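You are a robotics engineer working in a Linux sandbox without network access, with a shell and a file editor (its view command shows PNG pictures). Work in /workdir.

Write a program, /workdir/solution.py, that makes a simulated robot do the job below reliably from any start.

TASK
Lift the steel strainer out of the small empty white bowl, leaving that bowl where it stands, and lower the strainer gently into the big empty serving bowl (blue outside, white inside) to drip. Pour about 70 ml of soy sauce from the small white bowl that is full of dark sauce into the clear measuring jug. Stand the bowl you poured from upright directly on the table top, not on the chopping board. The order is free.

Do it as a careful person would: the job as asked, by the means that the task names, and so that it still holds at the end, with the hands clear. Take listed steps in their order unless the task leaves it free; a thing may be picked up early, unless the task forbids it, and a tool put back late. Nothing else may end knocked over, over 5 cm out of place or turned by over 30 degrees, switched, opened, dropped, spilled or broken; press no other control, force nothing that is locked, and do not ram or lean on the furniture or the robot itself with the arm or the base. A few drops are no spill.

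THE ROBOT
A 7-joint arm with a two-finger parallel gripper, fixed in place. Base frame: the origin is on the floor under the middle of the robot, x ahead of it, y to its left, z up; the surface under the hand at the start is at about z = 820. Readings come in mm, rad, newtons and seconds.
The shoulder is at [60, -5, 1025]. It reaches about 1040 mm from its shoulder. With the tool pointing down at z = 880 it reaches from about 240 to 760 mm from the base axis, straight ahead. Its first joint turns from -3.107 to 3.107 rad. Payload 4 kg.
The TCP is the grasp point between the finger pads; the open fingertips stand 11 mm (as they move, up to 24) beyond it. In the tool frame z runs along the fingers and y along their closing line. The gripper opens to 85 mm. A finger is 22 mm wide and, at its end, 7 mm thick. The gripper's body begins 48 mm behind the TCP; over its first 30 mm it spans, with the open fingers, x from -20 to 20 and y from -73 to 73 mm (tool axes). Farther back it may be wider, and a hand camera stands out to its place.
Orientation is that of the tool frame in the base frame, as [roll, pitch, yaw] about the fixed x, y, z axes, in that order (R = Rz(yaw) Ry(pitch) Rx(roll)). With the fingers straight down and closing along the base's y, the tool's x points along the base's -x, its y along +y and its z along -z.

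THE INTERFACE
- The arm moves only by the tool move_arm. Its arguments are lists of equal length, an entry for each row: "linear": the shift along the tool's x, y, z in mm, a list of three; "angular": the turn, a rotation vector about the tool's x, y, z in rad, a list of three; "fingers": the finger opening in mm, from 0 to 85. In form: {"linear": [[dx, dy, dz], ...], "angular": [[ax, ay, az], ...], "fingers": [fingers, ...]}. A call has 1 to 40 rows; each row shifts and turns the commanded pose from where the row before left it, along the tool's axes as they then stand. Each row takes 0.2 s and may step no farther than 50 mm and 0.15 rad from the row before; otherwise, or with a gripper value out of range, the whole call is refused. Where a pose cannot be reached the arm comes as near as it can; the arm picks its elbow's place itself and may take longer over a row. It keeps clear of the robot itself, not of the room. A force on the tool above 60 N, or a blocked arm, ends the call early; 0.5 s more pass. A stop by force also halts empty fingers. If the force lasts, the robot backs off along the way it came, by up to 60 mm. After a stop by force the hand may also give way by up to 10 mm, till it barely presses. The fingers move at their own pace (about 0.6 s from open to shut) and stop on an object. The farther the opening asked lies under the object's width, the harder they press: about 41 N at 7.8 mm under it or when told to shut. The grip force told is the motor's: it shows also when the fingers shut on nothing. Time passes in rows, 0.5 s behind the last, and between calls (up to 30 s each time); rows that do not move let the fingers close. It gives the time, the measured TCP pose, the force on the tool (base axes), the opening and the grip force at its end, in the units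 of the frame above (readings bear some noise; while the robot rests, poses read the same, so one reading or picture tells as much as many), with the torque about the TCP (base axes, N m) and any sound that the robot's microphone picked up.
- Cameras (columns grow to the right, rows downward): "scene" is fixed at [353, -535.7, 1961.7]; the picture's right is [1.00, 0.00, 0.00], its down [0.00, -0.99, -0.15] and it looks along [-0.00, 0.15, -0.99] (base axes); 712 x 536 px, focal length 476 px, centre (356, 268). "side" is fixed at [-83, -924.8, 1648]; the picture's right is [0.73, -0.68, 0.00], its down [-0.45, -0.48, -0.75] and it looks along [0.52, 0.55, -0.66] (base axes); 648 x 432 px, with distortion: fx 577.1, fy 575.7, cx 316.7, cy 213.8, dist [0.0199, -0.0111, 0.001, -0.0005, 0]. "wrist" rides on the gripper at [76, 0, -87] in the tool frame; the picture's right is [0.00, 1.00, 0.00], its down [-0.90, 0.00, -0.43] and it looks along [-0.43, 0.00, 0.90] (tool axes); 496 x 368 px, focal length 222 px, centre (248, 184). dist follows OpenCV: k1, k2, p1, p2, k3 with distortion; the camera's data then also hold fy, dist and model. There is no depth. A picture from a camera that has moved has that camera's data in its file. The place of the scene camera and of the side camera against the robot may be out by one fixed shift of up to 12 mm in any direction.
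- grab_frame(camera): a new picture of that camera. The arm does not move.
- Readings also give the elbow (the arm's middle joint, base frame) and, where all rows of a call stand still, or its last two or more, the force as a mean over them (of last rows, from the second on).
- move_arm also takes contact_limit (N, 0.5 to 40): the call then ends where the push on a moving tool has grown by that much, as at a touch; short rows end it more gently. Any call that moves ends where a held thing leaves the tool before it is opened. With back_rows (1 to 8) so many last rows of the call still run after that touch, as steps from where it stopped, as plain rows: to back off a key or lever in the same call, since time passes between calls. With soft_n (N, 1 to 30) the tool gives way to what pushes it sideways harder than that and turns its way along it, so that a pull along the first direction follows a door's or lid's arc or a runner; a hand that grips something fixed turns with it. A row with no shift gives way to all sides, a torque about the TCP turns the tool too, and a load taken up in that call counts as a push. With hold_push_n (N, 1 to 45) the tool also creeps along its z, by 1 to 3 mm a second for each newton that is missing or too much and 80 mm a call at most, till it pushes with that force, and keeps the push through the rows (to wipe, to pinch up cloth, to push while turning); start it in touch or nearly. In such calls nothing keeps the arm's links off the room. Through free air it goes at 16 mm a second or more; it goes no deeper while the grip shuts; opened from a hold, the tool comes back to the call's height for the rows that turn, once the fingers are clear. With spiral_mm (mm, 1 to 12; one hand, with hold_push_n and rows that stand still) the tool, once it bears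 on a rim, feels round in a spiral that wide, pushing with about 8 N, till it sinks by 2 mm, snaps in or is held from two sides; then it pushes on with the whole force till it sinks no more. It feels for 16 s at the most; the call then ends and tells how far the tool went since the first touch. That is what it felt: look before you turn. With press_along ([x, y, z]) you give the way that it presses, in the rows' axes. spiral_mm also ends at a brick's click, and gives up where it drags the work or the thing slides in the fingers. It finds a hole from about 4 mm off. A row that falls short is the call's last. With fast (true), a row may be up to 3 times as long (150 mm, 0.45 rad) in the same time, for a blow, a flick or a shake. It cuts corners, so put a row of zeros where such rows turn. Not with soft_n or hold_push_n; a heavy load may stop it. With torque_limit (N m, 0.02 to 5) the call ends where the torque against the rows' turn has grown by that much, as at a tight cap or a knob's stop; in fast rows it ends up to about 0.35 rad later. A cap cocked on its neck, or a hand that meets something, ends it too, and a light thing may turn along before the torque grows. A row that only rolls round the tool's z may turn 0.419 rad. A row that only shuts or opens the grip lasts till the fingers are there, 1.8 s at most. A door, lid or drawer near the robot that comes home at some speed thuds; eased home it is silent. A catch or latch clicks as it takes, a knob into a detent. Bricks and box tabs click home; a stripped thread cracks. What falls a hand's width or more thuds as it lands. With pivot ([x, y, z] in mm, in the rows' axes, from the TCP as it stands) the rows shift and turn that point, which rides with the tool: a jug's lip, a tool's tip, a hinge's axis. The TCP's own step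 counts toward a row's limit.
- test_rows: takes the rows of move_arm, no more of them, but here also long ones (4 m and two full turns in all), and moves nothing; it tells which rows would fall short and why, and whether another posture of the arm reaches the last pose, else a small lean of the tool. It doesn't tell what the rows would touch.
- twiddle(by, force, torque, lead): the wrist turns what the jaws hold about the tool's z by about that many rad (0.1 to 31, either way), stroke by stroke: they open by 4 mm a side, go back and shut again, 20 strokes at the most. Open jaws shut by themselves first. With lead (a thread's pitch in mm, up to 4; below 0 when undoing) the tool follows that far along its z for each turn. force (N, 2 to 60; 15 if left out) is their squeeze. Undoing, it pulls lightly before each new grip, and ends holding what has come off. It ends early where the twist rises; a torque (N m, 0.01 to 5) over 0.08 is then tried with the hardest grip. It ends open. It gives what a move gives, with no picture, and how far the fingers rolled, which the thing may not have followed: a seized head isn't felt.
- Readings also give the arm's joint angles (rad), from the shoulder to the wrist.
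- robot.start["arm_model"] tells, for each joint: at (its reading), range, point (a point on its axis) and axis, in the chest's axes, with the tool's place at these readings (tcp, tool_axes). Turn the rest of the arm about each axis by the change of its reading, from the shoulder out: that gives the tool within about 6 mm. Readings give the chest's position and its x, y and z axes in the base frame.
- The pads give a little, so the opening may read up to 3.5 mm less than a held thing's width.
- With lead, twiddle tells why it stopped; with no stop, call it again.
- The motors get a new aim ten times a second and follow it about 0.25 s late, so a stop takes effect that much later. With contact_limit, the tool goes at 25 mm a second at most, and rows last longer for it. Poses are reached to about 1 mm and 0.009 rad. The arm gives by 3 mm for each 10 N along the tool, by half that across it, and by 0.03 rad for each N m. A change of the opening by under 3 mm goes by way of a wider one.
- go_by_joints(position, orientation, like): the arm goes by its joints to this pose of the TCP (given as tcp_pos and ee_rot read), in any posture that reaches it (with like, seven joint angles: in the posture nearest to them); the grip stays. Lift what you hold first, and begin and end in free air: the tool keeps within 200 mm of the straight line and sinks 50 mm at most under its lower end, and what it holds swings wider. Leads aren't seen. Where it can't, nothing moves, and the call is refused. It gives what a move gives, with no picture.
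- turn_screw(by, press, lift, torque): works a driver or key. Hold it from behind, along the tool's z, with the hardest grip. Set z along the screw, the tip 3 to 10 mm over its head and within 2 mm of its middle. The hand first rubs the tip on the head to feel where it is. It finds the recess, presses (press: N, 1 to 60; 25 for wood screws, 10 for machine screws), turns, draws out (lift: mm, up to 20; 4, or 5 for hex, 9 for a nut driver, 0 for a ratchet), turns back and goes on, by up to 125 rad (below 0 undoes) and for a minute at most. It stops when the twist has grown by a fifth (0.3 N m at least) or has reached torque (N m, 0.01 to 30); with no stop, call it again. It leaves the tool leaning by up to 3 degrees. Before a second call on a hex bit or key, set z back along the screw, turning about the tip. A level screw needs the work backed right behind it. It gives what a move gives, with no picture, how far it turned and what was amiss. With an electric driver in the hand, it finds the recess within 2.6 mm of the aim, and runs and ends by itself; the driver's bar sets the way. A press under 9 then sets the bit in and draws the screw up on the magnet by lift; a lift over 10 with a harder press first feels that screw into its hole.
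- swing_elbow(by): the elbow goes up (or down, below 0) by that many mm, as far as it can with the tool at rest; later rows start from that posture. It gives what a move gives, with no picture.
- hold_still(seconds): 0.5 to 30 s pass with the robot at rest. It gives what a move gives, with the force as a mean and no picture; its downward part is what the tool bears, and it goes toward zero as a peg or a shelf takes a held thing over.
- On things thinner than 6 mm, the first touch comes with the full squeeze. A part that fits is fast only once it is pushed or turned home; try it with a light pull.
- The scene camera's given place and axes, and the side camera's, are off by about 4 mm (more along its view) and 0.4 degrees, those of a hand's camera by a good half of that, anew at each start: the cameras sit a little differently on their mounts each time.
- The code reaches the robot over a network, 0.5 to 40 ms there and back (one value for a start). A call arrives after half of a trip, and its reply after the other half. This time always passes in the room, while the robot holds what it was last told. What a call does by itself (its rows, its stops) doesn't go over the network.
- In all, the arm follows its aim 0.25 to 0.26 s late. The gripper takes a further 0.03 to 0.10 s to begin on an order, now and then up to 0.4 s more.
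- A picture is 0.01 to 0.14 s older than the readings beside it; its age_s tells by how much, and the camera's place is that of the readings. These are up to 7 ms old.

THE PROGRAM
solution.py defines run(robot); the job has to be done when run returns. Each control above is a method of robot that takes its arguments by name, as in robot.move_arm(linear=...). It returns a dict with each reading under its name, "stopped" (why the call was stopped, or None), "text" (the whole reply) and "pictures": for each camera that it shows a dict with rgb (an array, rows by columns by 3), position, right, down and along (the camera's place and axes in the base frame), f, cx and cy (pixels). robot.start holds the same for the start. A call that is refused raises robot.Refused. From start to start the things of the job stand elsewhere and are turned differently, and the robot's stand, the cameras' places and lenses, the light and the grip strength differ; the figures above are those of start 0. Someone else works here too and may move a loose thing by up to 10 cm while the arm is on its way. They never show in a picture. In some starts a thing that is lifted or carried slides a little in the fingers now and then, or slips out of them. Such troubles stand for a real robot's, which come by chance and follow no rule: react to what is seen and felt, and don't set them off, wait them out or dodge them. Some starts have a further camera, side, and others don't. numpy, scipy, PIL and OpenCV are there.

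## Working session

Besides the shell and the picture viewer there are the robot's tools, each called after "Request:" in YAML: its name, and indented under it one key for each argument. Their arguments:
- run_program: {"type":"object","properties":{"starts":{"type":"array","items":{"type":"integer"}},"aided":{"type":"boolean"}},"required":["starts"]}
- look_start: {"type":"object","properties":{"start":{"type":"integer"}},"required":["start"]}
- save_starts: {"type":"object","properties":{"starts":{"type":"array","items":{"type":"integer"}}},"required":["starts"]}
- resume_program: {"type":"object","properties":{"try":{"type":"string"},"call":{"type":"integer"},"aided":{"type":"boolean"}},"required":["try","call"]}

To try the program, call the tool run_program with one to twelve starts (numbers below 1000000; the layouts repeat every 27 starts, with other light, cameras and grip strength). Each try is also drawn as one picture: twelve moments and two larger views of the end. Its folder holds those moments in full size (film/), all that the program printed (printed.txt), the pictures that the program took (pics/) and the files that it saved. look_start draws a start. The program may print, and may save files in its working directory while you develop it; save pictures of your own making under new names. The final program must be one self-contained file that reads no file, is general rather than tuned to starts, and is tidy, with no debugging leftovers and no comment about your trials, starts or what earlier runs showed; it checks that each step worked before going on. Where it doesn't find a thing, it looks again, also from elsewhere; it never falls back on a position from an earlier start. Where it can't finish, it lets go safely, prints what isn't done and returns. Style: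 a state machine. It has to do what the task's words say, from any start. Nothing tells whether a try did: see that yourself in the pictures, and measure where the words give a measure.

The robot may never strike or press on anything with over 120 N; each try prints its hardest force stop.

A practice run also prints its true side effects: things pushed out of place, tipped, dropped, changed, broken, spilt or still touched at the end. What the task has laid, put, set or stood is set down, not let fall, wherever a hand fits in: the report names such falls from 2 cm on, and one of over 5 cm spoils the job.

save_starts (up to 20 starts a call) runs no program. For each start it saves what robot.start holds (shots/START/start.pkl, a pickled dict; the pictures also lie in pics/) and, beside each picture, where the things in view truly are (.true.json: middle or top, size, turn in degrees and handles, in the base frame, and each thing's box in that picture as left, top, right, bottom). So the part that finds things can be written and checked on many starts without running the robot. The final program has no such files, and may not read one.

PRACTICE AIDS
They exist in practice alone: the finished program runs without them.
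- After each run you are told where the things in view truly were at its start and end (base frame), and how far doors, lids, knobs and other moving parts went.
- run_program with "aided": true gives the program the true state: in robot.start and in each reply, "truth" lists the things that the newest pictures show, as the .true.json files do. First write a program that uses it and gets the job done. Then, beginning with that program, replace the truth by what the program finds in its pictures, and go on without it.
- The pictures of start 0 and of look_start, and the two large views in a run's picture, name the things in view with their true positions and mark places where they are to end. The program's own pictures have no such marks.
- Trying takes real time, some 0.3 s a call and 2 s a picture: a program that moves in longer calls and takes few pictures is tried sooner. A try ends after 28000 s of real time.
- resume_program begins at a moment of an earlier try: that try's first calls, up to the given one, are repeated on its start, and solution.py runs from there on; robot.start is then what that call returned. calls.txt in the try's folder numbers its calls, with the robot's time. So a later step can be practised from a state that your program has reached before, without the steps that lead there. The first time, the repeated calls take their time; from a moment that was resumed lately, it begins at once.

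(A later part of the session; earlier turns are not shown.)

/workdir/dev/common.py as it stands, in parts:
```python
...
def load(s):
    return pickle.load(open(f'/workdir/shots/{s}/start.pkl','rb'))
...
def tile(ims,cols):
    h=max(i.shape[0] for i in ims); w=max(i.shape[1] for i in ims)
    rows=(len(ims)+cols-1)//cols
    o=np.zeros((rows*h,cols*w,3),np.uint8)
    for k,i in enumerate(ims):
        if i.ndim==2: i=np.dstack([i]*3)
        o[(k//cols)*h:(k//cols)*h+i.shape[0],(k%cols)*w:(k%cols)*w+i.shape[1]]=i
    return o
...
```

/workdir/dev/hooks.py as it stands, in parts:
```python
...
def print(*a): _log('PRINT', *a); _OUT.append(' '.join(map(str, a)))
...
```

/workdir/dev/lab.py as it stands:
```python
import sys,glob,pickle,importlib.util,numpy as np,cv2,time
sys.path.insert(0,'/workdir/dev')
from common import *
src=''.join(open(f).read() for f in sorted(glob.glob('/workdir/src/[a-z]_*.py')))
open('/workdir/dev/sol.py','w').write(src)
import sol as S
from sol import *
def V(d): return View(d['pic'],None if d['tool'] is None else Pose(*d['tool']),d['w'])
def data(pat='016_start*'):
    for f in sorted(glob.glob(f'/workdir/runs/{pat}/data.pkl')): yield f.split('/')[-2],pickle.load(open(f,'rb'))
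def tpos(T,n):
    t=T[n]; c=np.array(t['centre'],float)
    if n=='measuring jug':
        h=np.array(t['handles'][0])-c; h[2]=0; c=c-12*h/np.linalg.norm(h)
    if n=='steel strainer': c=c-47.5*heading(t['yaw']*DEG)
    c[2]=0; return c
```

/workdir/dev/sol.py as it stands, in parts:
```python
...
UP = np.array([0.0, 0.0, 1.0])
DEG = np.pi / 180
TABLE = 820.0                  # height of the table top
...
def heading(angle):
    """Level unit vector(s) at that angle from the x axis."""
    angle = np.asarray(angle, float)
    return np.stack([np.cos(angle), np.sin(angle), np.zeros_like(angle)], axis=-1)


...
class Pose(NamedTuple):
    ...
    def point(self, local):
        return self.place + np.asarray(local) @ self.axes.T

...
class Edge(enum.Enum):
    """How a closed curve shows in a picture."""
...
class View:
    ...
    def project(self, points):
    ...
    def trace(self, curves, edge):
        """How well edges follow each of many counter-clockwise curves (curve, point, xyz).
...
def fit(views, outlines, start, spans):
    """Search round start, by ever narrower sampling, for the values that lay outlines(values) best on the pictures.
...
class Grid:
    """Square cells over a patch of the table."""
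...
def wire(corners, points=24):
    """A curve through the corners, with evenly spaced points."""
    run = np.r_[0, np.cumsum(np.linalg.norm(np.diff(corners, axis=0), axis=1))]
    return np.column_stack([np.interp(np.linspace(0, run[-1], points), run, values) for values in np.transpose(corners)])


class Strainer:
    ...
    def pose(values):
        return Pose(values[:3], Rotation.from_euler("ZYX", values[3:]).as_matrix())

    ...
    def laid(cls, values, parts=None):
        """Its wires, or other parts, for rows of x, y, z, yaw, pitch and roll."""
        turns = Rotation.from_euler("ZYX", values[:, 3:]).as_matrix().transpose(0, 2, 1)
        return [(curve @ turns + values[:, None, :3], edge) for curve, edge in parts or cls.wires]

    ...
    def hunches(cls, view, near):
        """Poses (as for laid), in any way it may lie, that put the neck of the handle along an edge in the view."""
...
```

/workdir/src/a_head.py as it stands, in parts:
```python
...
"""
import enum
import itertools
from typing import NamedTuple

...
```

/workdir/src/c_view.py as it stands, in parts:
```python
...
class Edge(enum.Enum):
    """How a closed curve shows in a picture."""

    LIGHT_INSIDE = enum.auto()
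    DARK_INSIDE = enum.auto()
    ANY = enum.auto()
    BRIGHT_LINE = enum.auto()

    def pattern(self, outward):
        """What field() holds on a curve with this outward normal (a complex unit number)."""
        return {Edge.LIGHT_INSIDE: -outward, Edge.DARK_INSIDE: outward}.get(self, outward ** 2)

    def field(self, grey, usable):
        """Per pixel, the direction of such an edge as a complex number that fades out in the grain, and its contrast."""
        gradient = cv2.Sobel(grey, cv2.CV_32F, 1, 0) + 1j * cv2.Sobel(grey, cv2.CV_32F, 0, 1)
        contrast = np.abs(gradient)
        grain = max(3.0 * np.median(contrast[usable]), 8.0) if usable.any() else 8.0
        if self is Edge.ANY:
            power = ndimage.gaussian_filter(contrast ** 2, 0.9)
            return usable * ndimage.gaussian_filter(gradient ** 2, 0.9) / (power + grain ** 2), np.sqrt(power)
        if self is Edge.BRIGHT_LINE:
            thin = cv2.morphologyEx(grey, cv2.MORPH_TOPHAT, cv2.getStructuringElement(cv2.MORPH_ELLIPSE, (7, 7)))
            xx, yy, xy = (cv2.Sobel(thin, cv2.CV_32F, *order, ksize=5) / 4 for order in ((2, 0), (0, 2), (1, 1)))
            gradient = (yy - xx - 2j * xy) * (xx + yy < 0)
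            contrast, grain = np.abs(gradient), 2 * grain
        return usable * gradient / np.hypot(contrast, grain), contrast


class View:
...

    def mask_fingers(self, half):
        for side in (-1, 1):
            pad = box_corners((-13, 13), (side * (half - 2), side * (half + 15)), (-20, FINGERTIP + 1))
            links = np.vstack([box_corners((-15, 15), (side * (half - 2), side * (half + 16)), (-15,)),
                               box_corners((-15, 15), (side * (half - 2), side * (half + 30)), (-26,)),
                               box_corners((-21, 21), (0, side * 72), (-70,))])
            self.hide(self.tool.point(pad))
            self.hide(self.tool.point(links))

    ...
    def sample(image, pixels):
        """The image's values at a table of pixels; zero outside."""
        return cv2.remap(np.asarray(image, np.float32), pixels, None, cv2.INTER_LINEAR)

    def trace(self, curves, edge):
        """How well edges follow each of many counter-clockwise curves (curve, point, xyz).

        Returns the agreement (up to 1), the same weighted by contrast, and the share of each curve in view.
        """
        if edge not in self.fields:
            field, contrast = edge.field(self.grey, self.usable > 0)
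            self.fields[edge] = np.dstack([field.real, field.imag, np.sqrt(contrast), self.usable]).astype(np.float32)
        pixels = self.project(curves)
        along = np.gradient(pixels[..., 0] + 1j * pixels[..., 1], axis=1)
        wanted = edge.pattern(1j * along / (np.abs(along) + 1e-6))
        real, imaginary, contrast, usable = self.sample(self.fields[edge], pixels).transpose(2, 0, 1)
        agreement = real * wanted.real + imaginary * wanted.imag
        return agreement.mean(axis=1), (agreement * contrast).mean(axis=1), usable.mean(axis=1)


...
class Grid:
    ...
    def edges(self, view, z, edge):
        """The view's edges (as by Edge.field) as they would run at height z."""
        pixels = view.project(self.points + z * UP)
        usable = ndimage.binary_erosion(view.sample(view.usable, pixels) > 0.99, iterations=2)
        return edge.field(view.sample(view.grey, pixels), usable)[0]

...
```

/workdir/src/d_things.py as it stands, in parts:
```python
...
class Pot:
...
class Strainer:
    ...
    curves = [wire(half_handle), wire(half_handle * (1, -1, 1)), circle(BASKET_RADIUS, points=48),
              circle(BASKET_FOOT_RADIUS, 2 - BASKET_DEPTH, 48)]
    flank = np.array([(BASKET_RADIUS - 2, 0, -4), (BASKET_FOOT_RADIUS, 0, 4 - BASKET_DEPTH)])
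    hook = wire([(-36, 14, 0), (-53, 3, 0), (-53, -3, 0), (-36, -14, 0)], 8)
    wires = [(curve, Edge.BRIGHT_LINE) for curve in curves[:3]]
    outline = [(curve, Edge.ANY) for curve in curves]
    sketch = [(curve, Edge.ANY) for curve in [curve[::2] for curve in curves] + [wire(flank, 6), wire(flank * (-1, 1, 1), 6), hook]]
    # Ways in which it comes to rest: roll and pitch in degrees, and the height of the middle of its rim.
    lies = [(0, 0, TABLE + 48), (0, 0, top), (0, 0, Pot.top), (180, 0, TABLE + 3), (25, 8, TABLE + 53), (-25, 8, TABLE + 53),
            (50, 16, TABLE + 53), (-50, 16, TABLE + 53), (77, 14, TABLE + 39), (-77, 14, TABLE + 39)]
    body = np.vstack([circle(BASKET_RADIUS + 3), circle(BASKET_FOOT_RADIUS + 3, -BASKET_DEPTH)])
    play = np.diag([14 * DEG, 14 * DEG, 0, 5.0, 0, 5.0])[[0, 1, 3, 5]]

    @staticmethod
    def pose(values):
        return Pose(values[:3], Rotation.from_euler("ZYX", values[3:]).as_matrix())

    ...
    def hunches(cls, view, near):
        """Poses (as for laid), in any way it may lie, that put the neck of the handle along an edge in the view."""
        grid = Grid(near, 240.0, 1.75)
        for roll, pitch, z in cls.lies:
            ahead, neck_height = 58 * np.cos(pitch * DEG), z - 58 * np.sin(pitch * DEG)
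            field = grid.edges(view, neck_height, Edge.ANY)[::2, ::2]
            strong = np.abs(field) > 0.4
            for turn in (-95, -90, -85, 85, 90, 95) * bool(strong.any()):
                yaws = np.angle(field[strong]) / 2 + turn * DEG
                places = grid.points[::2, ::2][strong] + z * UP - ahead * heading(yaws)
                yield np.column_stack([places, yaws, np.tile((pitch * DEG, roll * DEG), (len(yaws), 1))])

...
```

Request:
run_program:
  starts: [0,1,4,6,11,13,17,12,2,27,28,38]
  aided: true

```text
start 0: the program ran to its end; ended at 92 s after 68 calls; force stops 0; side effects: strainer was dropped, not set down; picture: runs/024_start0/film.png
truly, at the start (base frame, mm): steel strainer middle [595.0, -447.0, 851.0], turned 142.0 degrees; serving bowl middle [379.0, -223.0, 870.0], turned -139.0 degrees; small bowl middle [519.0, -758.0, 841.0], turned 61.0 degrees; measuring jug middle [208.0, -435.0, 892.0], turned 89.0 degrees; work table top [587.0, -445.0, 820.0], turned -135.0 degrees
truly, at the end (base frame, mm): steel strainer middle [488.0, -494.0, 848.0], turned 127.0 degrees; serving bowl middle [379.0, -223.0, 870.0], turned -139.0 degrees; small bowl middle [519.0, -758.0, 841.0], turned 61.0 degrees; measuring jug middle [208.0, -435.0, 892.0], turned 89.0 degrees; work table top [587.0, -445.0, 820.0], turned -135.0 degrees; small bowl middle [630.0, -482.0, 845.0], turned 46.0 degrees; chopping board middle [575.0, -525.0, 822.0], turned 47.0 degrees; aluminium pot middle [747.0, -397.0, 876.0], turned 47.0 degrees; teaspoon middle [329.0, -675.0, 827.0], turned -35.0 degrees; wooden spoon middle [852.0, -223.0, 828.0], turned -49.0 degrees
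dropped [488.0, -494.0, 848.0] tilt 76 | lift_strainer: drop tilt 14.0

start 1: the program ran to its end; ended at 90 s after 68 calls; force stops 0; side effects: strainer was dropped, not set down; picture: runs/024_start1/film.png
truly, at the start (base frame, mm): steel strainer middle [631.0, -411.0, 851.0], turned 142.0 degrees; serving bowl middle [622.0, 45.0, 870.0], turned 45.0 degrees; small bowl middle [552.0, -579.0, 845.0], turned 65.0 degrees; measuring jug middle [265.0, -438.0, 892.0], turned 17.0 degrees; work table top [622.0, -410.0, 820.0], turned -135.0 degrees
truly, at the end (base frame, mm): steel strainer middle [539.0, -430.0, 848.0], turned 117.0 degrees; serving bowl middle [622.0, 45.0, 870.0], turned 45.0 degrees; small bowl middle [552.0, -579.0, 845.0], turned 65.0 degrees; measuring jug middle [265.0, -438.0, 892.0], turned 17.0 degrees; work table top [622.0, -410.0, 820.0], turned -135.0 degrees; small bowl middle [665.0, -447.0, 845.0], turned 46.0 degrees; aluminium pot middle [782.0, -361.0, 876.0], turned 47.0 degrees; chopping board middle [610.0, -490.0, 822.0], turned 47.0 degrees; wooden spoon middle [887.0, -187.0, 828.0], turned -49.0 degrees; teaspoon middle [364.0, -640.0, 827.0], turned -35.0 degrees
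dropped [539.0, -430.0, 848.0] tilt 76 | lift_strainer: drop tilt 14.0

start 4: the program ran to its end; ended at 82 s after 68 calls; force stops 0; side effects: strainer was dropped, not set down; picture: runs/024_start4/film.png
truly, at the start (base frame, mm): steel strainer middle [637.0, 55.0, 851.0], turned -173.0 degrees; serving bowl middle [375.0, 152.0, 870.0], turned -179.0 degrees; small bowl middle [472.0, -89.0, 841.0], turned -9.0 degrees; measuring jug middle [304.0, -345.0, 892.0], turned -53.0 degrees; work table top [630.0, 50.0, 820.0], turned -90.0 degrees
truly, at the end (base frame, mm): steel strainer middle [597.0, -9.0, 847.0], turned 168.0 degrees; serving bowl middle [375.0, 152.0, 870.0], turned -179.0 degrees; small bowl middle [472.0, -89.0, 841.0], turned -9.0 degrees; measuring jug middle [304.0, -345.0, 892.0], turned -53.0 degrees; work table top [630.0, 50.0, 820.0], turned -90.0 degrees; small bowl middle [688.0, 58.0, 845.0], turned 90.0 degrees; aluminium pot middle [708.0, 197.0, 876.0], turned 91.0 degrees; chopping board middle [678.0, -15.0, 822.0], turned 91.0 degrees; wooden spoon middle [660.0, 395.0, 828.0], turned -4.0 degrees
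dropped [597.0, -9.0, 847.0] tilt 1 | lift_strainer: drop tilt 14.0

start 6: the program ran to its end; ended at 86 s after 68 calls; force stops 0; side effects: strainer was dropped, not set down; picture: runs/024_start6/film.png
truly, at the start (base frame, mm): steel strainer middle [595.0, -376.0, 851.0], turned 142.0 degrees; serving bowl middle [469.0, -74.0, 870.0], turned -37.0 degrees; small bowl middle [671.0, -566.0, 841.0], turned -111.0 degrees; measuring jug middle [221.0, -370.0, 892.0], turned -155.0 degrees; work table top [587.0, -375.0, 820.0], turned -135.0 degrees
truly, at the end (base frame, mm): steel strainer middle [507.0, -421.0, 848.0], turned 119.0 degrees; serving bowl middle [469.0, -74.0, 870.0], turned -37.0 degrees; small bowl middle [671.0, -566.0, 841.0], turned -111.0 degrees; measuring jug middle [221.0, -370.0, 892.0], turned -155.0 degrees; work table top [587.0, -375.0, 820.0], turned -135.0 degrees; small bowl middle [630.0, -411.0, 845.0], turned 46.0 degrees; chopping board middle [575.0, -455.0, 822.0], turned 47.0 degrees; aluminium pot middle [747.0, -326.0, 876.0], turned 47.0 degrees; teaspoon middle [329.0, -605.0, 827.0], turned -35.0 degrees; wooden spoon middle [852.0, -152.0, 828.0], turned -49.0 degrees
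truly, parts that move: right table drawer slides from 0 (shut) to 320 (open) mm: 0 at the start, 0 to 0 on the way, 0 at the end; left table drawer slides from 0 (shut) to 320 (open) mm: 0 at the start, 0 to 0 on the way, 0 at the end
dropped [507.0, -421.0, 848.0] tilt 76 | lift_strainer: drop tilt 14.0

start 11: the program ran to its end; ended at 82 s after 68 calls; force stops 0; side effects: none; picture: runs/024_start11/film.png
truly, at the start (base frame, mm): steel strainer middle [525.0, -376.0, 851.0], turned 142.0 degrees; serving bowl middle [401.0, -139.0, 870.0], turned -44.0 degrees; small bowl middle [412.0, -513.0, 845.0], turned -109.0 degrees; measuring jug middle [207.0, -359.0, 892.0], turned -101.0 degrees; work table top [516.0, -375.0, 820.0], turned -135.0 degrees
truly, at the end (base frame, mm): steel strainer middle [432.0, -420.0, 848.0], turned 126.0 degrees; serving bowl middle [401.0, -139.0, 870.0], turned -44.0 degrees; small bowl middle [412.0, -513.0, 845.0], turned -109.0 degrees; measuring jug middle [207.0, -359.0, 892.0], turned -101.0 degrees; work table top [516.0, -375.0, 820.0], turned -135.0 degrees; small bowl middle [559.0, -411.0, 845.0], turned 46.0 degrees; chopping board middle [504.0, -455.0, 822.0], turned 47.0 degrees; aluminium pot middle [676.0, -326.0, 876.0], turned 47.0 degrees; wooden spoon middle [781.0, -152.0, 828.0], turned -49.0 degrees; teaspoon middle [258.0, -605.0, 827.0], turned -35.0 degrees
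truly, parts that move: right table drawer slides from 0 (shut) to 320 (open) mm: 0 at the start, 0 to 0 on the way, 0 at the end; left table drawer slides from 0 (shut) to 320 (open) mm: 0 at the start, 0 to 0 on the way, 0 at the end
dropped [432.0, -420.0, 848.0] tilt 76 | lift_strainer: drop tilt 14.0

start 13: the program ran to its end; ended at 85 s after 68 calls; force stops 0; side effects: strainer was dropped, not set down; picture: runs/024_start13/film.png
truly, at the start (base frame, mm): steel strainer middle [631.0, -411.0, 851.0], turned 142.0 degrees; serving bowl middle [608.0, -85.0, 870.0], turned -135.0 degrees; small bowl middle [540.0, -569.0, 845.0], turned 46.0 degrees; measuring jug middle [188.0, -446.0, 892.0], turned -78.0 degrees; work table top [622.0, -410.0, 820.0], turned -135.0 degrees
truly, at the end (base frame, mm): steel strainer middle [528.0, -434.0, 848.0], turned 117.0 degrees; serving bowl middle [608.0, -85.0, 870.0], turned -135.0 degrees; small bowl middle [540.0, -569.0, 845.0], turned 46.0 degrees; measuring jug middle [188.0, -446.0, 892.0], turned -78.0 degrees; work table top [622.0, -410.0, 820.0], turned -135.0 degrees; small bowl middle [665.0, -447.0, 845.0], turned 46.0 degrees; chopping board middle [610.0, -490.0, 822.0], turned 46.0 degrees; aluminium pot middle [782.0, -361.0, 876.0], turned 47.0 degrees; wooden spoon middle [887.0, -187.0, 828.0], turned -49.0 degrees; teaspoon middle [364.0, -640.0, 827.0], turned -35.0 degrees
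dropped [528.0, -434.0, 848.0] tilt 73 | lift_strainer: drop tilt 14.0

start 17: the program ran to its end; ended at 87 s after 68 calls; force stops 0; side effects: none; picture: runs/024_start17/film.png
truly, at the start (base frame, mm): steel strainer middle [687.0, 55.0, 851.0], turned -173.0 degrees; serving bowl middle [440.0, 270.0, 870.0], turned -90.0 degrees; small bowl middle [737.0, -101.0, 845.0], turned 100.0 degrees; measuring jug middle [411.0, 11.0, 892.0], turned 89.0 degrees; work table top [680.0, 50.0, 820.0], turned -90.0 degrees
truly, at the end (base frame, mm): steel strainer middle [675.0, 11.0, 889.0], turned -171.0 degrees; serving bowl middle [440.0, 270.0, 870.0], turned -90.0 degrees; small bowl middle [737.0, -101.0, 845.0], turned 100.0 degrees; measuring jug middle [411.0, 11.0, 892.0], turned 89.0 degrees; work table top [680.0, 50.0, 820.0], turned -90.0 degrees; aluminium pot middle [758.0, 197.0, 876.0], turned 91.0 degrees; small bowl middle [736.0, 54.0, 845.0], turned 92.0 degrees; chopping board middle [728.0, -15.0, 822.0], turned 91.0 degrees; wooden spoon middle [710.0, 395.0, 828.0], turned -4.0 degrees; sauce ladle middle [720.0, 470.0, 850.0], turned 7.0 degrees
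dropped [675.0, 11.0, 889.0] tilt 0 | lift_strainer: drop tilt 14.0

start 12: the program ran to its end; ended at 84 s after 68 calls; force stops 0; side effects: strainer was dropped, not set down; picture: runs/024_start12/film.png
truly, at the start (base frame, mm): steel strainer middle [489.0, -411.0, 851.0], turned 142.0 degrees; serving bowl middle [394.0, -134.0, 870.0], turned -43.0 degrees; small bowl middle [302.0, -423.0, 841.0], turned -35.0 degrees; measuring jug middle [48.0, -484.0, 892.0], turned 121.0 degrees; work table top [481.0, -410.0, 820.0], turned -135.0 degrees
truly, at the end (base frame, mm): steel strainer middle [393.0, -445.0, 848.0], turned 121.0 degrees; serving bowl middle [394.0, -134.0, 870.0], turned -43.0 degrees; small bowl middle [302.0, -423.0, 841.0], turned -35.0 degrees; measuring jug middle [48.0, -484.0, 892.0], turned 121.0 degrees; work table top [481.0, -410.0, 820.0], turned -135.0 degrees; small bowl middle [524.0, -447.0, 845.0], turned 46.0 degrees; aluminium pot middle [641.0, -361.0, 876.0], turned 47.0 degrees; chopping board middle [469.0, -490.0, 822.0], turned 47.0 degrees; wooden spoon middle [746.0, -187.0, 828.0], turned -49.0 degrees; teaspoon middle [223.0, -640.0, 827.0], turned -35.0 degrees
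dropped [393.0, -445.0, 848.0] tilt 76 | lift_strainer: drop tilt 14.0

start 2: the program ran to its end; ended at 88 s after 68 calls; force stops 0; side effects: strainer was dropped, not set down; picture: runs/024_start2/film.png
truly, at the start (base frame, mm): steel strainer middle [595.0, -376.0, 851.0], turned 142.0 degrees; serving bowl middle [568.0, 19.0, 870.0], turned 130.0 degrees; small bowl middle [609.0, -655.0, 841.0], turned -123.0 degrees; measuring jug middle [302.0, -180.0, 892.0], turned 18.0 degrees; work table top [587.0, -375.0, 820.0], turned -135.0 degrees
truly, at the end (base frame, mm): steel strainer middle [493.0, -389.0, 848.0], turned 116.0 degrees; serving bowl middle [568.0, 19.0, 870.0], turned 130.0 degrees; small bowl middle [609.0, -655.0, 841.0], turned -123.0 degrees; measuring jug middle [302.0, -180.0, 892.0], turned 18.0 degrees; work table top [587.0, -375.0, 820.0], turned -135.0 degrees; small bowl middle [630.0, -412.0, 845.0], turned 45.0 degrees; chopping board middle [575.0, -455.0, 822.0], turned 47.0 degrees; aluminium pot middle [747.0, -326.0, 876.0], turned 47.0 degrees; wooden spoon middle [852.0, -152.0, 828.0], turned -49.0 degrees; teaspoon middle [329.0, -605.0, 827.0], turned -35.0 degrees; left table drawer middle [662.0, -4.0, 721.0], slid to 0.0 (shut 0.0, open 320.0)
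truly, parts that move: right table drawer slides from 0 (shut) to 320 (open) mm: 0 at the start, 0 to 0 on the way, 0 at the end; left table drawer slides from 0 (shut) to 320 (open) mm: 0 at the start, 0 to 0 on the way, 0 at the end
dropped [493.0, -389.0, 848.0] tilt 76 | lift_strainer: drop tilt 14.0

start 27: the program ran to its end; ended at 91 s after 68 calls; force stops 0; side effects: strainer was dropped, not set down; picture: runs/024_start27/film.png
truly, at the start (base frame, mm): steel strainer middle [595.0, -447.0, 851.0], turned 142.0 degrees; serving bowl middle [379.0, -223.0, 870.0], turned -139.0 degrees; small bowl middle [519.0, -758.0, 841.0], turned 61.0 degrees; measuring jug middle [208.0, -435.0, 892.0], turned 89.0 degrees; work table top [587.0, -445.0, 820.0], turned -135.0 degrees
truly, at the end (base frame, mm): steel strainer middle [507.0, -500.0, 858.0], turned 126.0 degrees; serving bowl middle [379.0, -223.0, 870.0], turned -139.0 degrees; small bowl middle [519.0, -758.0, 841.0], turned 61.0 degrees; measuring jug middle [208.0, -435.0, 892.0], turned 89.0 degrees; work table top [587.0, -445.0, 820.0], turned -135.0 degrees; small bowl middle [626.0, -479.0, 845.0], turned 45.0 degrees; chopping board middle [575.0, -526.0, 822.0], turned 47.0 degrees; aluminium pot middle [747.0, -397.0, 876.0], turned 47.0 degrees; wooden spoon middle [852.0, -223.0, 828.0], turned -49.0 degrees; teaspoon middle [329.0, -675.0, 827.0], turned -35.0 degrees
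dropped [507.0, -500.0, 858.0] tilt 75 | lift_strainer: drop tilt 14.0

start 28: the program ran to its end; ended at 90 s after 68 calls; force stops 0; side effects: none; picture: runs/024_start28/film.png
truly, at the start (base frame, mm): steel strainer middle [631.0, -411.0, 851.0], turned 142.0 degrees; serving bowl middle [622.0, 45.0, 870.0], turned 45.0 degrees; small bowl middle [552.0, -579.0, 845.0], turned 65.0 degrees; measuring jug middle [265.0, -438.0, 892.0], turned 17.0 degrees; work table top [622.0, -410.0, 820.0], turned -135.0 degrees
truly, at the end (base frame, mm): steel strainer middle [590.0, -433.0, 889.0], turned 141.0 degrees; serving bowl middle [622.0, 45.0, 870.0], turned 45.0 degrees; small bowl middle [552.0, -579.0, 845.0], turned 65.0 degrees; measuring jug middle [265.0, -438.0, 892.0], turned 17.0 degrees; work table top [622.0, -410.0, 820.0], turned -135.0 degrees; small bowl middle [665.0, -447.0, 845.0], turned 46.0 degrees; aluminium pot middle [782.0, -361.0, 876.0], turned 47.0 degrees; chopping board middle [610.0, -490.0, 822.0], turned 47.0 degrees; wooden spoon middle [887.0, -187.0, 828.0], turned -49.0 degrees
dropped [590.0, -433.0, 889.0] tilt 0 | lift_strainer: drop tilt 14.0

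start 38: the program ran to its end; ended at 88 s after 68 calls; force stops 0; side effects: none; picture: runs/024_start38/film.png
truly, at the start (base frame, mm): steel strainer middle [525.0, -376.0, 851.0], turned 142.0 degrees; serving bowl middle [401.0, -139.0, 870.0], turned -44.0 degrees; small bowl middle [412.0, -513.0, 845.0], turned -109.0 degrees; measuring jug middle [207.0, -359.0, 892.0], turned -101.0 degrees; work table top [516.0, -375.0, 820.0], turned -135.0 degrees
truly, at the end (base frame, mm): steel strainer middle [425.0, -399.0, 848.0], turned 123.0 degrees; serving bowl middle [401.0, -139.0, 870.0], turned -44.0 degrees; small bowl middle [412.0, -513.0, 845.0], turned -109.0 degrees; measuring jug middle [207.0, -359.0, 892.0], turned -101.0 degrees; work table top [516.0, -375.0, 820.0], turned -135.0 degrees; small bowl middle [559.0, -411.0, 845.0], turned 45.0 degrees; aluminium pot middle [676.0, -326.0, 876.0], turned 47.0 degrees; chopping board middle [504.0, -455.0, 822.0], turned 47.0 degrees; wooden spoon middle [781.0, -152.0, 828.0], turned -49.0 degrees; teaspoon middle [258.0, -605.0, 827.0], turned -35.0 degrees
dropped [425.0, -399.0, 848.0] tilt 76 | lift_strainer: drop tilt 14.0
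```

```bash
cd /workdir/dev; python3 - <<'E'
from lab import *
rows=[]
for run in ('024_start0','024_start27','024_start28'):
    W=pickle.load(open(f'/workdir/runs/{run}/views.pkl','rb')); ds=[d for d in W if d['state']=='find_fallen_strainer'][3:6]
    rows.append(np.hstack([d['pic']['rgb'][:300] for d in ds])); print([np.round(d['pic']['position']) for d in ds])
cv2.imwrite('t.png',np.vstack(rows)[...,::-1])
E
```

```text
[array([ 387., -544., 1149.]), array([ 390., -381., 1150.]), array([ 550., -399., 1150.])]
[array([ 405., -550., 1148.]), array([ 407., -388., 1149.]), array([ 568., -404., 1148.])]
[array([ 497., -500., 1151.]), array([ 473., -339., 1149.]), array([ 636., -329., 1150.])]
```

View /workdir/dev/t.png

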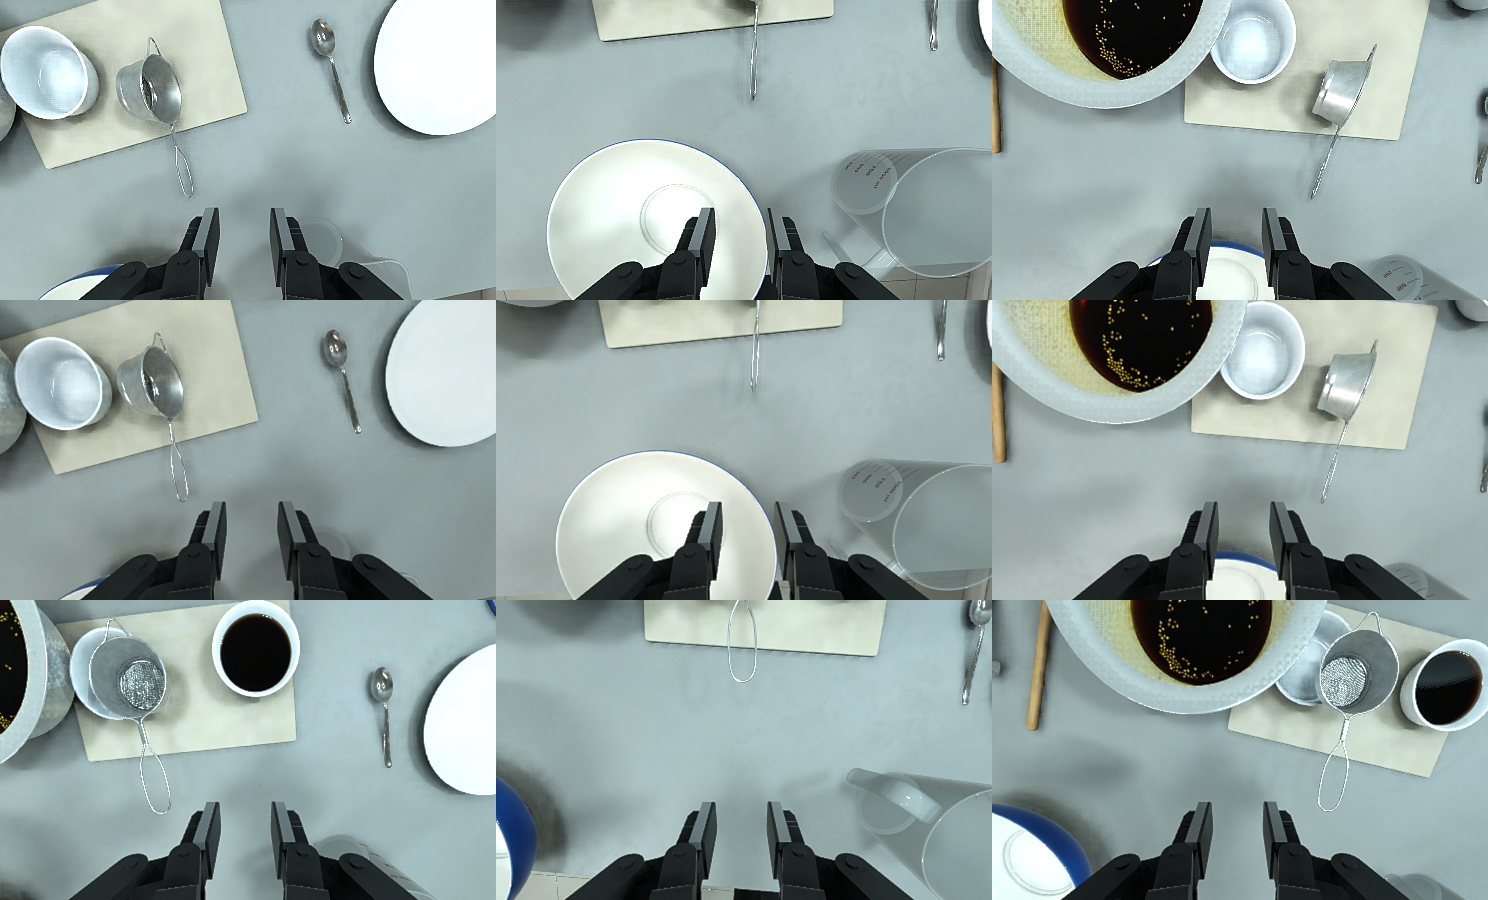

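```bash
cd /workdir/dev; cat > ev12.py <<'E'
from lab import *
from multiprocessing import Pool
np.set_printoptions(precision=2,suppress=True,linewidth=200)
S_=Strainer; A,B=Edge.ANY,Edge.BRIGHT_LINE
def cases():
    for s in (0,1,2,4,6,11,12,13,17,27,28,38): yield f'024_start{s}',(3,5)
    for s in (0,6,27,28,13): yield f'024_start{s}',(0,1,2)
    yield '023_start147',(0,3)
    for s in (2,6,10,12): yield f'021_start{s}',(-3,-1)
    yield '022_start17',(0,1,2)
    yield '017_start124',(24,68)
def load(run,idx):
    W=pickle.load(open(f'/workdir/runs/{run}/views.pkl','rb')); F=[d for d in W if d['state']=='find_fallen_strainer'] if run[:3] not in('021','017') else W
    ds=[F[i] for i in idx]; old=[d for d in W[:10] if d['state']=='find_strainer' and d['cam']=='wrist']
    return [V(d) for d in ds],[V(d) for d in old],ds[-1]['truth']['steel strainer']
c=[k[::2] for k in S_.curves]; fl=[wire(S_.flank,6),wire(S_.flank*(-1,1,1),6)]
def pipeline(views,near,hk,old):
    handle=[(k,e) for k in c[:2] for e in hk]; basket=[(k,A) for k in c[2:]+fl+[S_.hook]]
    def merit(values,vs):
        h,b=(np.mean([v.trace(*o)[0] for v in vs for o in S_.laid(values,p)],axis=0) for p in (handle,basket))
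        return np.sqrt(np.maximum(h,0)*np.maximum(b,0))
    def best_of(values,vs,n): return values[np.argsort(-merit(values,vs))[:n]]
    short=np.vstack([best_of(best_of(val,[v],150),views,3) for v in views for val in S_.hunches(v,near)])
    fits=np.array([fit(views,lambda x:S_.laid(x,handle+basket),s,(5,5,7,4*DEG,6*DEG,14*DEG))[0] for s in best_of(short,views,8)])
    return fits,merit(fits,views),merit(fits,old[-1:])
def one(a):
    (run,idx),hk=a; hk=[Edge[k] for k in hk]; vs,old,t=load(run,idx); t0=time.time()
    fits,m,mo=pipeline(vs,np.array(t['centre'])+[30,20,0],hk,old)
    err=np.array([np.linalg.norm(S_.pose(f).point((47.5,0,-22))-t['centre']) for f in fits]); ok=err<15; k=m.argmax()
    return f"{run} {idx} tilt {t['tilt']} {'OK ' if ok[k] else 'BAD'} err {err[k]:.0f} {np.r_[fits[k][2],fits[k][3:]/DEG].round()} true {m[ok].max(initial=0):.2f} false {m[~ok].max(initial=0):.2f} (old {mo[~ok].max(initial=0):.2f}) {time.time()-t0:.0f}s"
if __name__=='__main__':
    cv2.setNumThreads(1)
    with Pool(2) as P:
        for l in P.imap(one,[(k,sys.argv[1:]) for k in cases()]): print(l,flush=True)
E
OMP_NUM_THREADS=1 timeout 560 python3 ev12.py BRIGHT_LINE
```

```text
024_start0 (3, 5) tilt 76 BAD err 53 [ 854. -132.    8.  -85.] true 0.42 false 0.50 (old 0.09) 11s
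024_start1 (3, 5) tilt 76 BAD err 32 [ 869. -129.   28.  -84.] true 0.00 false 0.46 (old 0.15) 11s
024_start2 (3, 5) tilt 76 OK  err 4 [867. 116.  15. -74.] true 0.39 false 0.33 (old 0.09) 10s
024_start4 (3, 5) tilt 1 OK  err 4 [864. 168.  -1.   0.] true 0.55 false 0.37 (old 0.00) 12s
024_start6 (3, 5) tilt 76 BAD err 45 [ 864. -131.   40.  -87.] true 0.40 false 0.42 (old 0.14) 13s
024_start11 (3, 5) tilt 76 BAD err 50 [ 825. -132.    8.  -87.] true 0.00 false 0.56 (old 0.20) 12s
024_start12 (3, 5) tilt 76 OK  err 7 [859. 123.  12. -68.] true 0.51 false 0.47 (old 0.16) 12s
024_start13 (3, 5) tilt 73 OK  err 5 [862. 119.  13. -70.] true 0.47 false 0.43 (old 0.16) 11s
024_start17 (3, 5) tilt 0 BAD err 137 [879. -84.  20. -57.] true 0.00 false 0.30 (old 0.16) 12s
024_start27 (3, 5) tilt 75 OK  err 6 [867. 127.   8. -74.] true 0.40 false 0.38 (old 0.11) 10s
024_start28 (3, 5) tilt 0 BAD err 73 [865. 157.  20. -62.] true 0.00 false 0.30 (old 0.00) 14s
024_start38 (3, 5) tilt 76 BAD err 35 [ 859. -128.   33.  -82.] true 0.40 false 0.55 (old 0.20) 17s
024_start0 (0, 1, 2) tilt 76 BAD err 58 [ 848. -137.   24.   79.] true 0.40 false 0.42 (old 0.17) 19s
024_start6 (0, 1, 2) tilt 76 BAD err 45 [ 829. -134.    8.   81.] true 0.30 false 0.33 (old 0.20) 22s
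024_start27 (0, 1, 2) tilt 75 OK  err 3 [864. 128.   1. -79.] true 0.37 false 0.34 (old 0.08) 20s
024_start28 (0, 1, 2) tilt 0 BAD err 68 [ 845. -133.    6.   81.] true 0.00 false 0.25 (old 0.15) 21s
024_start13 (0, 1, 2) tilt 73 BAD err 114 [ 869. -102.    6.   37.] true 0.00 false 0.27 (old 0.16) 21s
023_start147 (0, 3) tilt 2 BAD err 15 [871. 152.  -4. -24.] true 0.46 false 0.47 (old 0.00) 13s
021_start2 (-3, -1) tilt 0 OK  err 12 [861. 128.   5.  20.] true 0.41 false 0.38 (old 0.02) 14s
021_start6 (-3, -1) tilt 46 BAD err 52 [ 830. -133.    5.   82.] true 0.00 false 0.53 (old 0.14) 18s
021_start10 (-3, -1) tilt 7 OK  err 11 [874. 124.   6. -22.] true 0.42 false 0.00 (old 0.00) 17s
021_start12 (-3, -1) tilt 5 BAD err 52 [886. 164.  10. -24.] true 0.00 false 0.40 (old 0.01) 15s
022_start17 (0, 1, 2) tilt 50 BAD err 34 [862. -88.  21.  88.] true 0.35 false 0.39 (old 0.15) 23s
017_start124 (24, 68) tilt 180 BAD err 153 [854.  90.   6.  80.] true 0.37 false 0.43 (old 0.02) 10s
```

```bash
cd /workdir; python3 - <<'E'
def sub(f,a,b):
    s=open(f).read(); assert s.count(a)==1,(f,a,s.count(a)); open(f,'w').write(s.replace(a,b))
f='src/c_view.py'
sub(f,"    BRIGHT_LINE = enum.auto()\n","    BRIGHT_LINE = enum.auto()\n    WIRE = enum.auto()          # a thin line, bright or dark, on an even ground\n")
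sub(f,'''        if self is Edge.BRIGHT_LINE:
            thin = cv2.morphologyEx(grey, cv2.MORPH_TOPHAT, cv2.getStructuringElement(cv2.MORPH_ELLIPSE, (7, 7)))
''','''        if self is Edge.BRIGHT_LINE:
            thin = cv2.morphologyEx(grey, cv2.MORPH_TOPHAT, cv2.getStructuringElement(cv2.MORPH_ELLIPSE, (7, 7)))
        if self is Edge.WIRE:
            ground = cv2.medianBlur(grey.astype(np.uint8), 11)
            uneven = cv2.morphologyEx(ground, cv2.MORPH_GRADIENT, np.ones((7, 7), np.uint8))
            thin = cv2.GaussianBlur(np.abs(grey - ground) * np.clip(2 - uneven / 8, 0, 1).astype(np.float32), (0, 0), 0.8)
        if self in (Edge.BRIGHT_LINE, Edge.WIRE):
''')
f='src/d_things.py'
sub(f,"(0, 0, Pot.top),","(0, 0, TABLE + 72), (0, 0, TABLE + 91), (0, 0, Pot.top),")
sub(f,"grid.edges(view, neck_height, Edge.ANY)","grid.edges(view, neck_height, Edge.WIRE)")
E
cd dev; python3 - <<'E'
from lab import *
rows=[]
for run in ('024_start0','024_start11','024_start28','024_start38'):
    W=pickle.load(open(f'/workdir/runs/{run}/views.pkl','rb')); ds=[d for d in W if d['state']=='find_fallen_strainer'][3:6:2]
    col=lambda f: cv2.cvtColor(np.dstack([np.angle(f)%(2*np.pi)/2/np.pi*179,f.real*0+150,np.abs(f)*255]).astype(np.uint8),cv2.COLOR_HSV2RGB)
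    r=[]
    for d,x in zip(ds,(0,196)):
        v=V(d); r+=[d['pic']['rgb'][:230,x:x+300],col(Edge.WIRE.field(v.grey,v.usable>0)[0])[:230,x:x+300]]
    rows.append(np.hstack(r))
cv2.imwrite('t.png',np.vstack(rows)[...,::-1])
E
```

```text
(no output)
```

View /workdir/dev/t.png

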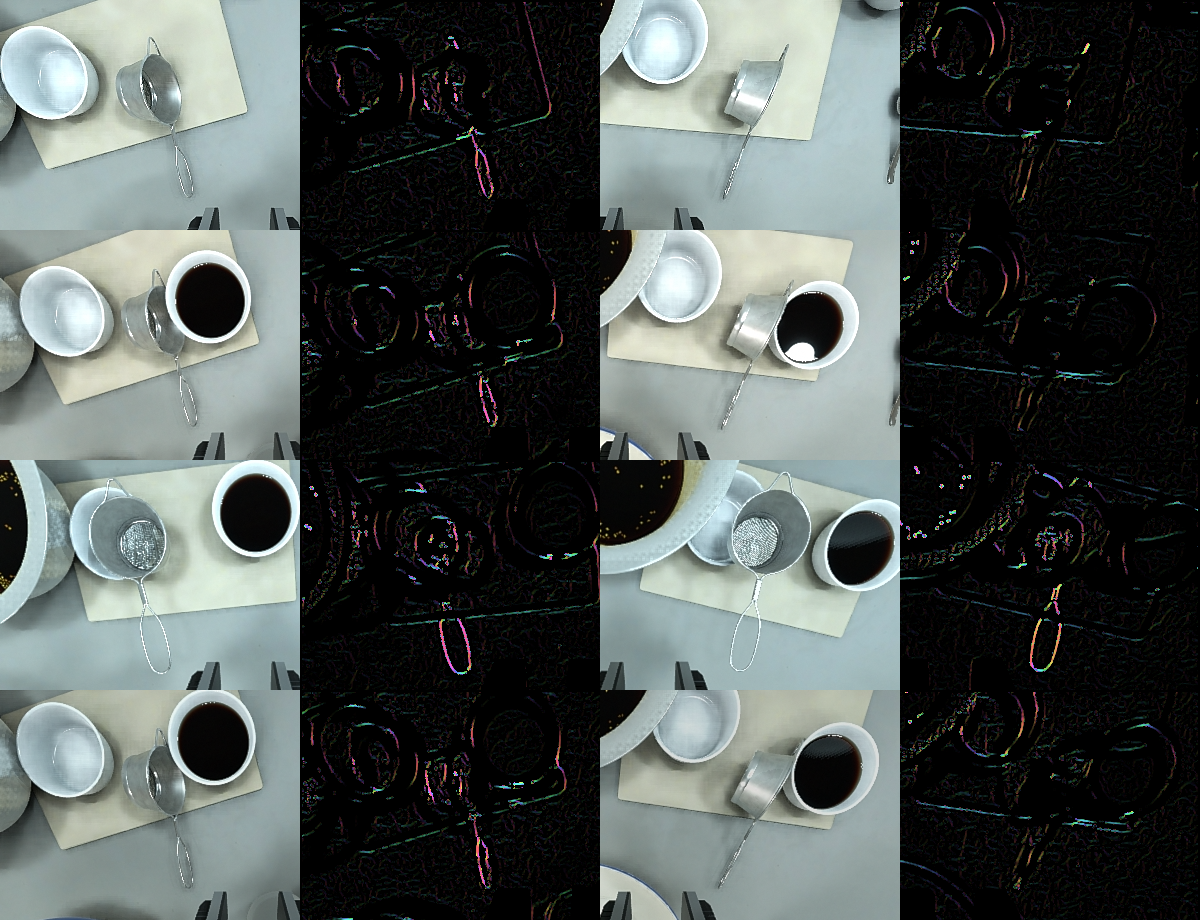

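```bash
cd /workdir; python3 - <<'E'
def sub(f,a,b):
    s=open(f).read(); assert s.count(a)==1,(f,a,s.count(a)); open(f,'w').write(s.replace(a,b))
def between(f,a,b,new):
    s=open(f).read(); i=s.index(a); j=s.index(b,i) if b else len(s); open(f,'w').write(s[:i]+new+s[j:])
f='src/c_view.py'
between(f,"        if self is Edge.BRIGHT_LINE:\n","            xx, yy",'''        if self in (Edge.BRIGHT_LINE, Edge.WIRE):
            thin = cv2.morphologyEx(grey, cv2.MORPH_TOPHAT, cv2.getStructuringElement(cv2.MORPH_ELLIPSE, (7, 7)))
''')
sub(f,'''    def mask_fingers(self''','''    @functools.cached_property
    def wires(self):
        ground = cv2.medianBlur(self.rgb.astype(np.uint8), 11)
        uneven = cv2.morphologyEx(ground, cv2.MORPH_GRADIENT, np.ones((9, 9), np.uint8)).max(axis=2)
        thin = np.abs(self.rgb - ground).mean(axis=2) * np.clip(2 - uneven / 9, 0, 1)
        return cv2.GaussianBlur(thin.astype(np.float32), (0, 0), 1.0)

    def brightness(self, edge):
        """The image in which to look for that kind of edge."""
        return self.wires if edge is Edge.WIRE else self.grey

    def mask_fingers(self''')
sub(f,"edge.field(self.grey, self.usable > 0)","edge.field(self.brightness(edge), self.usable > 0)")
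sub(f,"view.sample(view.grey, pixels), usable)","view.sample(view.brightness(edge), pixels), usable)")
sub('src/a_head.py',"import enum\n","import enum\nimport functools\n")
E
cd dev; OMP_NUM_THREADS=1 timeout 560 python3 ev12.py WIRE
```

```text
024_start0 (3, 5) tilt 76 OK  err 8 [864. 127.  16. -78.] true 0.39 false 0.20 (old 0.01) 2s
024_start1 (3, 5) tilt 76 OK  err 5 [861. 118.  14. -76.] true 0.43 false 0.19 (old 0.00) 3s
024_start2 (3, 5) tilt 76 OK  err 4 [866. 116.  15. -74.] true 0.35 false 0.19 (old 0.00) 2s
024_start4 (3, 5) tilt 1 OK  err 4 [865. 167.  -0.  -1.] true 0.50 false 0.34 (old 0.00) 3s
024_start6 (3, 5) tilt 76 BAD err 17 [866. 119.  23. -70.] true 0.00 false 0.22 (old 0.02) 2s
024_start11 (3, 5) tilt 76 BAD err 46 [864. 121.  16.  72.] true 0.00 false 0.27 (old 0.02) 2s
024_start12 (3, 5) tilt 76 OK  err 7 [860. 121.  15. -79.] true 0.18 false 0.14 (old 0.09) 3s
024_start13 (3, 5) tilt 73 OK  err 5 [863. 118.  15. -71.] true 0.48 false 0.29 (old 0.01) 3s
024_start17 (3, 5) tilt 0 OK  err 9 [ 901. -170.   -1.    0.] true 0.55 false 0.30 (old 0.02) 3s
024_start27 (3, 5) tilt 75 OK  err 3 [865. 127.   1. -76.] true 0.46 false 0.28 (old 0.03) 3s
024_start28 (3, 5) tilt 0 OK  err 4 [908. 142.  -1.   0.] true 0.55 false 0.33 (old 0.00) 3s
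024_start38 (3, 5) tilt 76 OK  err 9 [862. 121.  20. -76.] true 0.36 false 0.20 (old 0.00) 3s
024_start0 (0, 1, 2) tilt 76 OK  err 9 [865. 126.  10. -78.] true 0.37 false 0.29 (old 0.01) 6s
024_start6 (0, 1, 2) tilt 76 BAD err 17 [853. 119.  16. -84.] true 0.00 false 0.19 (old 0.04) 5s
024_start27 (0, 1, 2) tilt 75 BAD err 72 [847. 122.  17.  67.] true 0.00 false 0.19 (old 0.03) 5s
024_start28 (0, 1, 2) tilt 0 OK  err 4 [907. 142.  -1.   1.] true 0.41 false 0.29 (old 0.02) 6s
024_start13 (0, 1, 2) tilt 73 OK  err 8 [858. 120.  17. -89.] true 0.25 false 0.19 (old 0.09) 4s
023_start147 (0, 3) tilt 2 OK  err 6 [871. 129.   7.  37.] true 0.15 false 0.12 (old 0.00) 3s
021_start2 (-3, -1) tilt 0 OK  err 10 [862. 128.   2.  21.] true 0.46 false 0.40 (old 0.02) 2s
021_start6 (-3, -1) tilt 46 BAD err 39 [846. 130.  31. -85.] true 0.00 false 0.29 (old 0.01) 4s
021_start10 (-3, -1) tilt 7 OK  err 10 [872. 124.   6. -22.] true 0.43 false 0.35 (old 0.00) 2s
021_start12 (-3, -1) tilt 5 BAD err 34 [916. 184. -12.   1.] true 0.00 false 0.25 (old 0.00) 2s
022_start17 (0, 1, 2) tilt 50 OK  err 7 [876. 181.  19. -52.] true 0.33 false 0.00 (old 0.00) 6s
017_start124 (24, 68) tilt 180 BAD err 28 [ 834. -161.   -2.   27.] true 0.00 false 0.43 (old 0.00) 2s
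```

```bash
cd /workdir/dev; python3 - <<'E'
s=open('ev12.py').read()
i=s.index('def pipeline'); j=s.index('def one')
s=s[:i]+'''def hunches(view,near,lie):
    roll,pitch,z=lie
    grid=Grid(near,230.,1.5); out=[]
    loop=Rotation.from_euler('YX',(pitch,roll),degrees=True).apply([(112,13.5,0),(112,-13.5,0)])
    for ahead,aside,up in loop:
        field=grid.edges(view,z+up,Edge.WIRE); strong=np.abs(field)>0.35
        for turn in (-97,-90,-83,83,90,97):
            yaws=np.angle(field[strong])/2+turn*DEG
            places=grid.points[strong]+z*UP-ahead*heading(yaws)-aside*heading(yaws+np.pi/2)
            out.append(np.column_stack([places,yaws,np.tile((pitch*DEG,roll*DEG),(len(yaws),1))]))
    return np.vstack(out)
def pipeline(views,near,hk,old):
    handle=[(k,e) for k in c[:2] for e in hk]; basket=[(k,A) for k in c[2:]+fl+[S_.hook]]
    def merit(values,vs):
        h,b=(np.mean([v.trace(*o)[0] for v in vs for o in S_.laid(values,p)],axis=0) for p in (handle,basket))
        return np.sqrt(np.maximum(h,0)*np.maximum(b,0))
    def best_of(values,vs,n): return values[np.argsort(-merit(values,vs))[:n]]
    fits=[]
    for lie in S_.lies:
        short=np.vstack([best_of(hunches(v,near,lie)[:30000],[v],200) for v in views])
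        fits.append(fit(views,lambda x:S_.laid(x,handle*2+basket),best_of(short,views,1)[0],(6,6,9,4*DEG,6*DEG,14*DEG))[0])
    fits=np.array([fit(views,lambda x:S_.laid(x,handle*2+basket),f,(4,4,6,2*DEG,4*DEG,10*DEG))[0] for f in best_of(np.array(fits),views,4)])
    return fits,merit(fits,views),merit(fits,old[-1:])
'''+s[j:]
open('ev12.py','w').write(s)
E
OMP_NUM_THREADS=1 timeout 560 python3 ev12.py WIRE
```

```text
024_start0 (3, 5) tilt 76 OK  err 9 [863. 126.  17. -78.] true 0.40 false 0.28 (old 0.00) 8s
024_start1 (3, 5) tilt 76 OK  err 5 [862. 118.  16. -76.] true 0.45 false 0.28 (old 0.00) 6s
024_start2 (3, 5) tilt 76 OK  err 4 [866. 116.  15. -72.] true 0.36 false 0.20 (old 0.00) 5s
024_start4 (3, 5) tilt 1 OK  err 4 [865. 168.  -1.  -0.] true 0.51 false 0.39 (old 0.00) 9s
024_start6 (3, 5) tilt 76 OK  err 7 [861. 119.  17. -73.] true 0.34 false 0.19 (old 0.01) 7s
024_start11 (3, 5) tilt 76 OK  err 4 [868. 124.  22. -77.] true 0.38 false 0.27 (old 0.00) 9s
024_start12 (3, 5) tilt 76 BAD err 156 [856.  71.  -7.  -3.] true 0.00 false 0.16 (old 0.01) 9s
024_start13 (3, 5) tilt 73 OK  err 5 [863. 118.  15. -72.] true 0.48 false 0.34 (old 0.02) 8s
024_start17 (3, 5) tilt 0 OK  err 9 [ 900. -170.   -2.    1.] true 0.54 false 0.35 (old 0.01) 13s
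024_start27 (3, 5) tilt 75 OK  err 4 [868. 128.   2. -76.] true 0.46 false 0.29 (old 0.01) 9s
024_start28 (3, 5) tilt 0 OK  err 5 [906. 142.  -1.   1.] true 0.55 false 0.35 (old 0.00) 10s
024_start38 (3, 5) tilt 76 OK  err 10 [862. 121.  21. -76.] true 0.37 false 0.34 (old 0.00) 7s
024_start0 (0, 1, 2) tilt 76 OK  err 9 [865. 126.  11. -78.] true 0.37 false 0.28 (old 0.00) 9s
024_start6 (0, 1, 2) tilt 76 OK  err 13 [851. 120.  17. -84.] true 0.25 false 0.15 (old 0.05) 9s
024_start27 (0, 1, 2) tilt 75 OK  err 2 [863. 127.  -0. -76.] true 0.30 false 0.19 (old 0.03) 12s
024_start28 (0, 1, 2) tilt 0 OK  err 4 [906. 141.  -1.   1.] true 0.40 false 0.00 (old 0.00) 13s
024_start13 (0, 1, 2) tilt 73 OK  err 5 [862. 117.  15. -75.] true 0.25 false 0.19 (old 0.00) 10s
023_start147 (0, 3) tilt 2 BAD err 169 [855.  57.  11. -82.] true 0.00 false 0.21 (old 0.08) 5s
021_start2 (-3, -1) tilt 0 BAD err 17 [887. 129.   6. -17.] true 0.46 false 0.50 (old 0.01) 6s
021_start6 (-3, -1) tilt 46 OK  err 9 [868. 131.  22. -46.] true 0.34 false 0.33 (old 0.00) 7s
021_start10 (-3, -1) tilt 7 OK  err 10 [870. 124.   5. -22.] true 0.44 false 0.44 (old 0.00) 8s
021_start12 (-3, -1) tilt 5 BAD err 45 [843. 165.  -1. 191.] true 0.00 false 0.34 (old 0.00) 7s
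022_start17 (0, 1, 2) tilt 50 OK  err 4 [876. 179.  19. -50.] true 0.32 false 0.28 (old 0.01) 9s
017_start124 (24, 68) tilt 180 BAD err 17 [ 805. -160.   -0.  161.] true 0.00 false 0.51 (old 0.00) 5s
```

```bash
cd /workdir/dev; python3 - <<'E'
from ev12 import *
rows=[]
for run,idx in (('024_start12',(3,5)),('023_start147',(0,3))):
    vs,old,t=load(run,idx); r=[]
    col=lambda f: cv2.cvtColor(np.dstack([np.angle(f)%(2*np.pi)/2/np.pi*179,f.real*0+150,np.abs(f)*255]).astype(np.uint8),cv2.COLOR_HSV2RGB)
    for v in vs:
        x=int(np.clip(v.project(np.array(t['centre'],float))[0]-150,0,196))
        r+=[v.rgb.astype(np.uint8)[:260,x:x+300],col(Edge.WIRE.field(v.wires,v.usable>0)[0])[:260,x:x+300]]
    rows.append(np.hstack(r))
cv2.imwrite('t.png',np.vstack(rows)[...,::-1])
E
```

```text
(no output)
```

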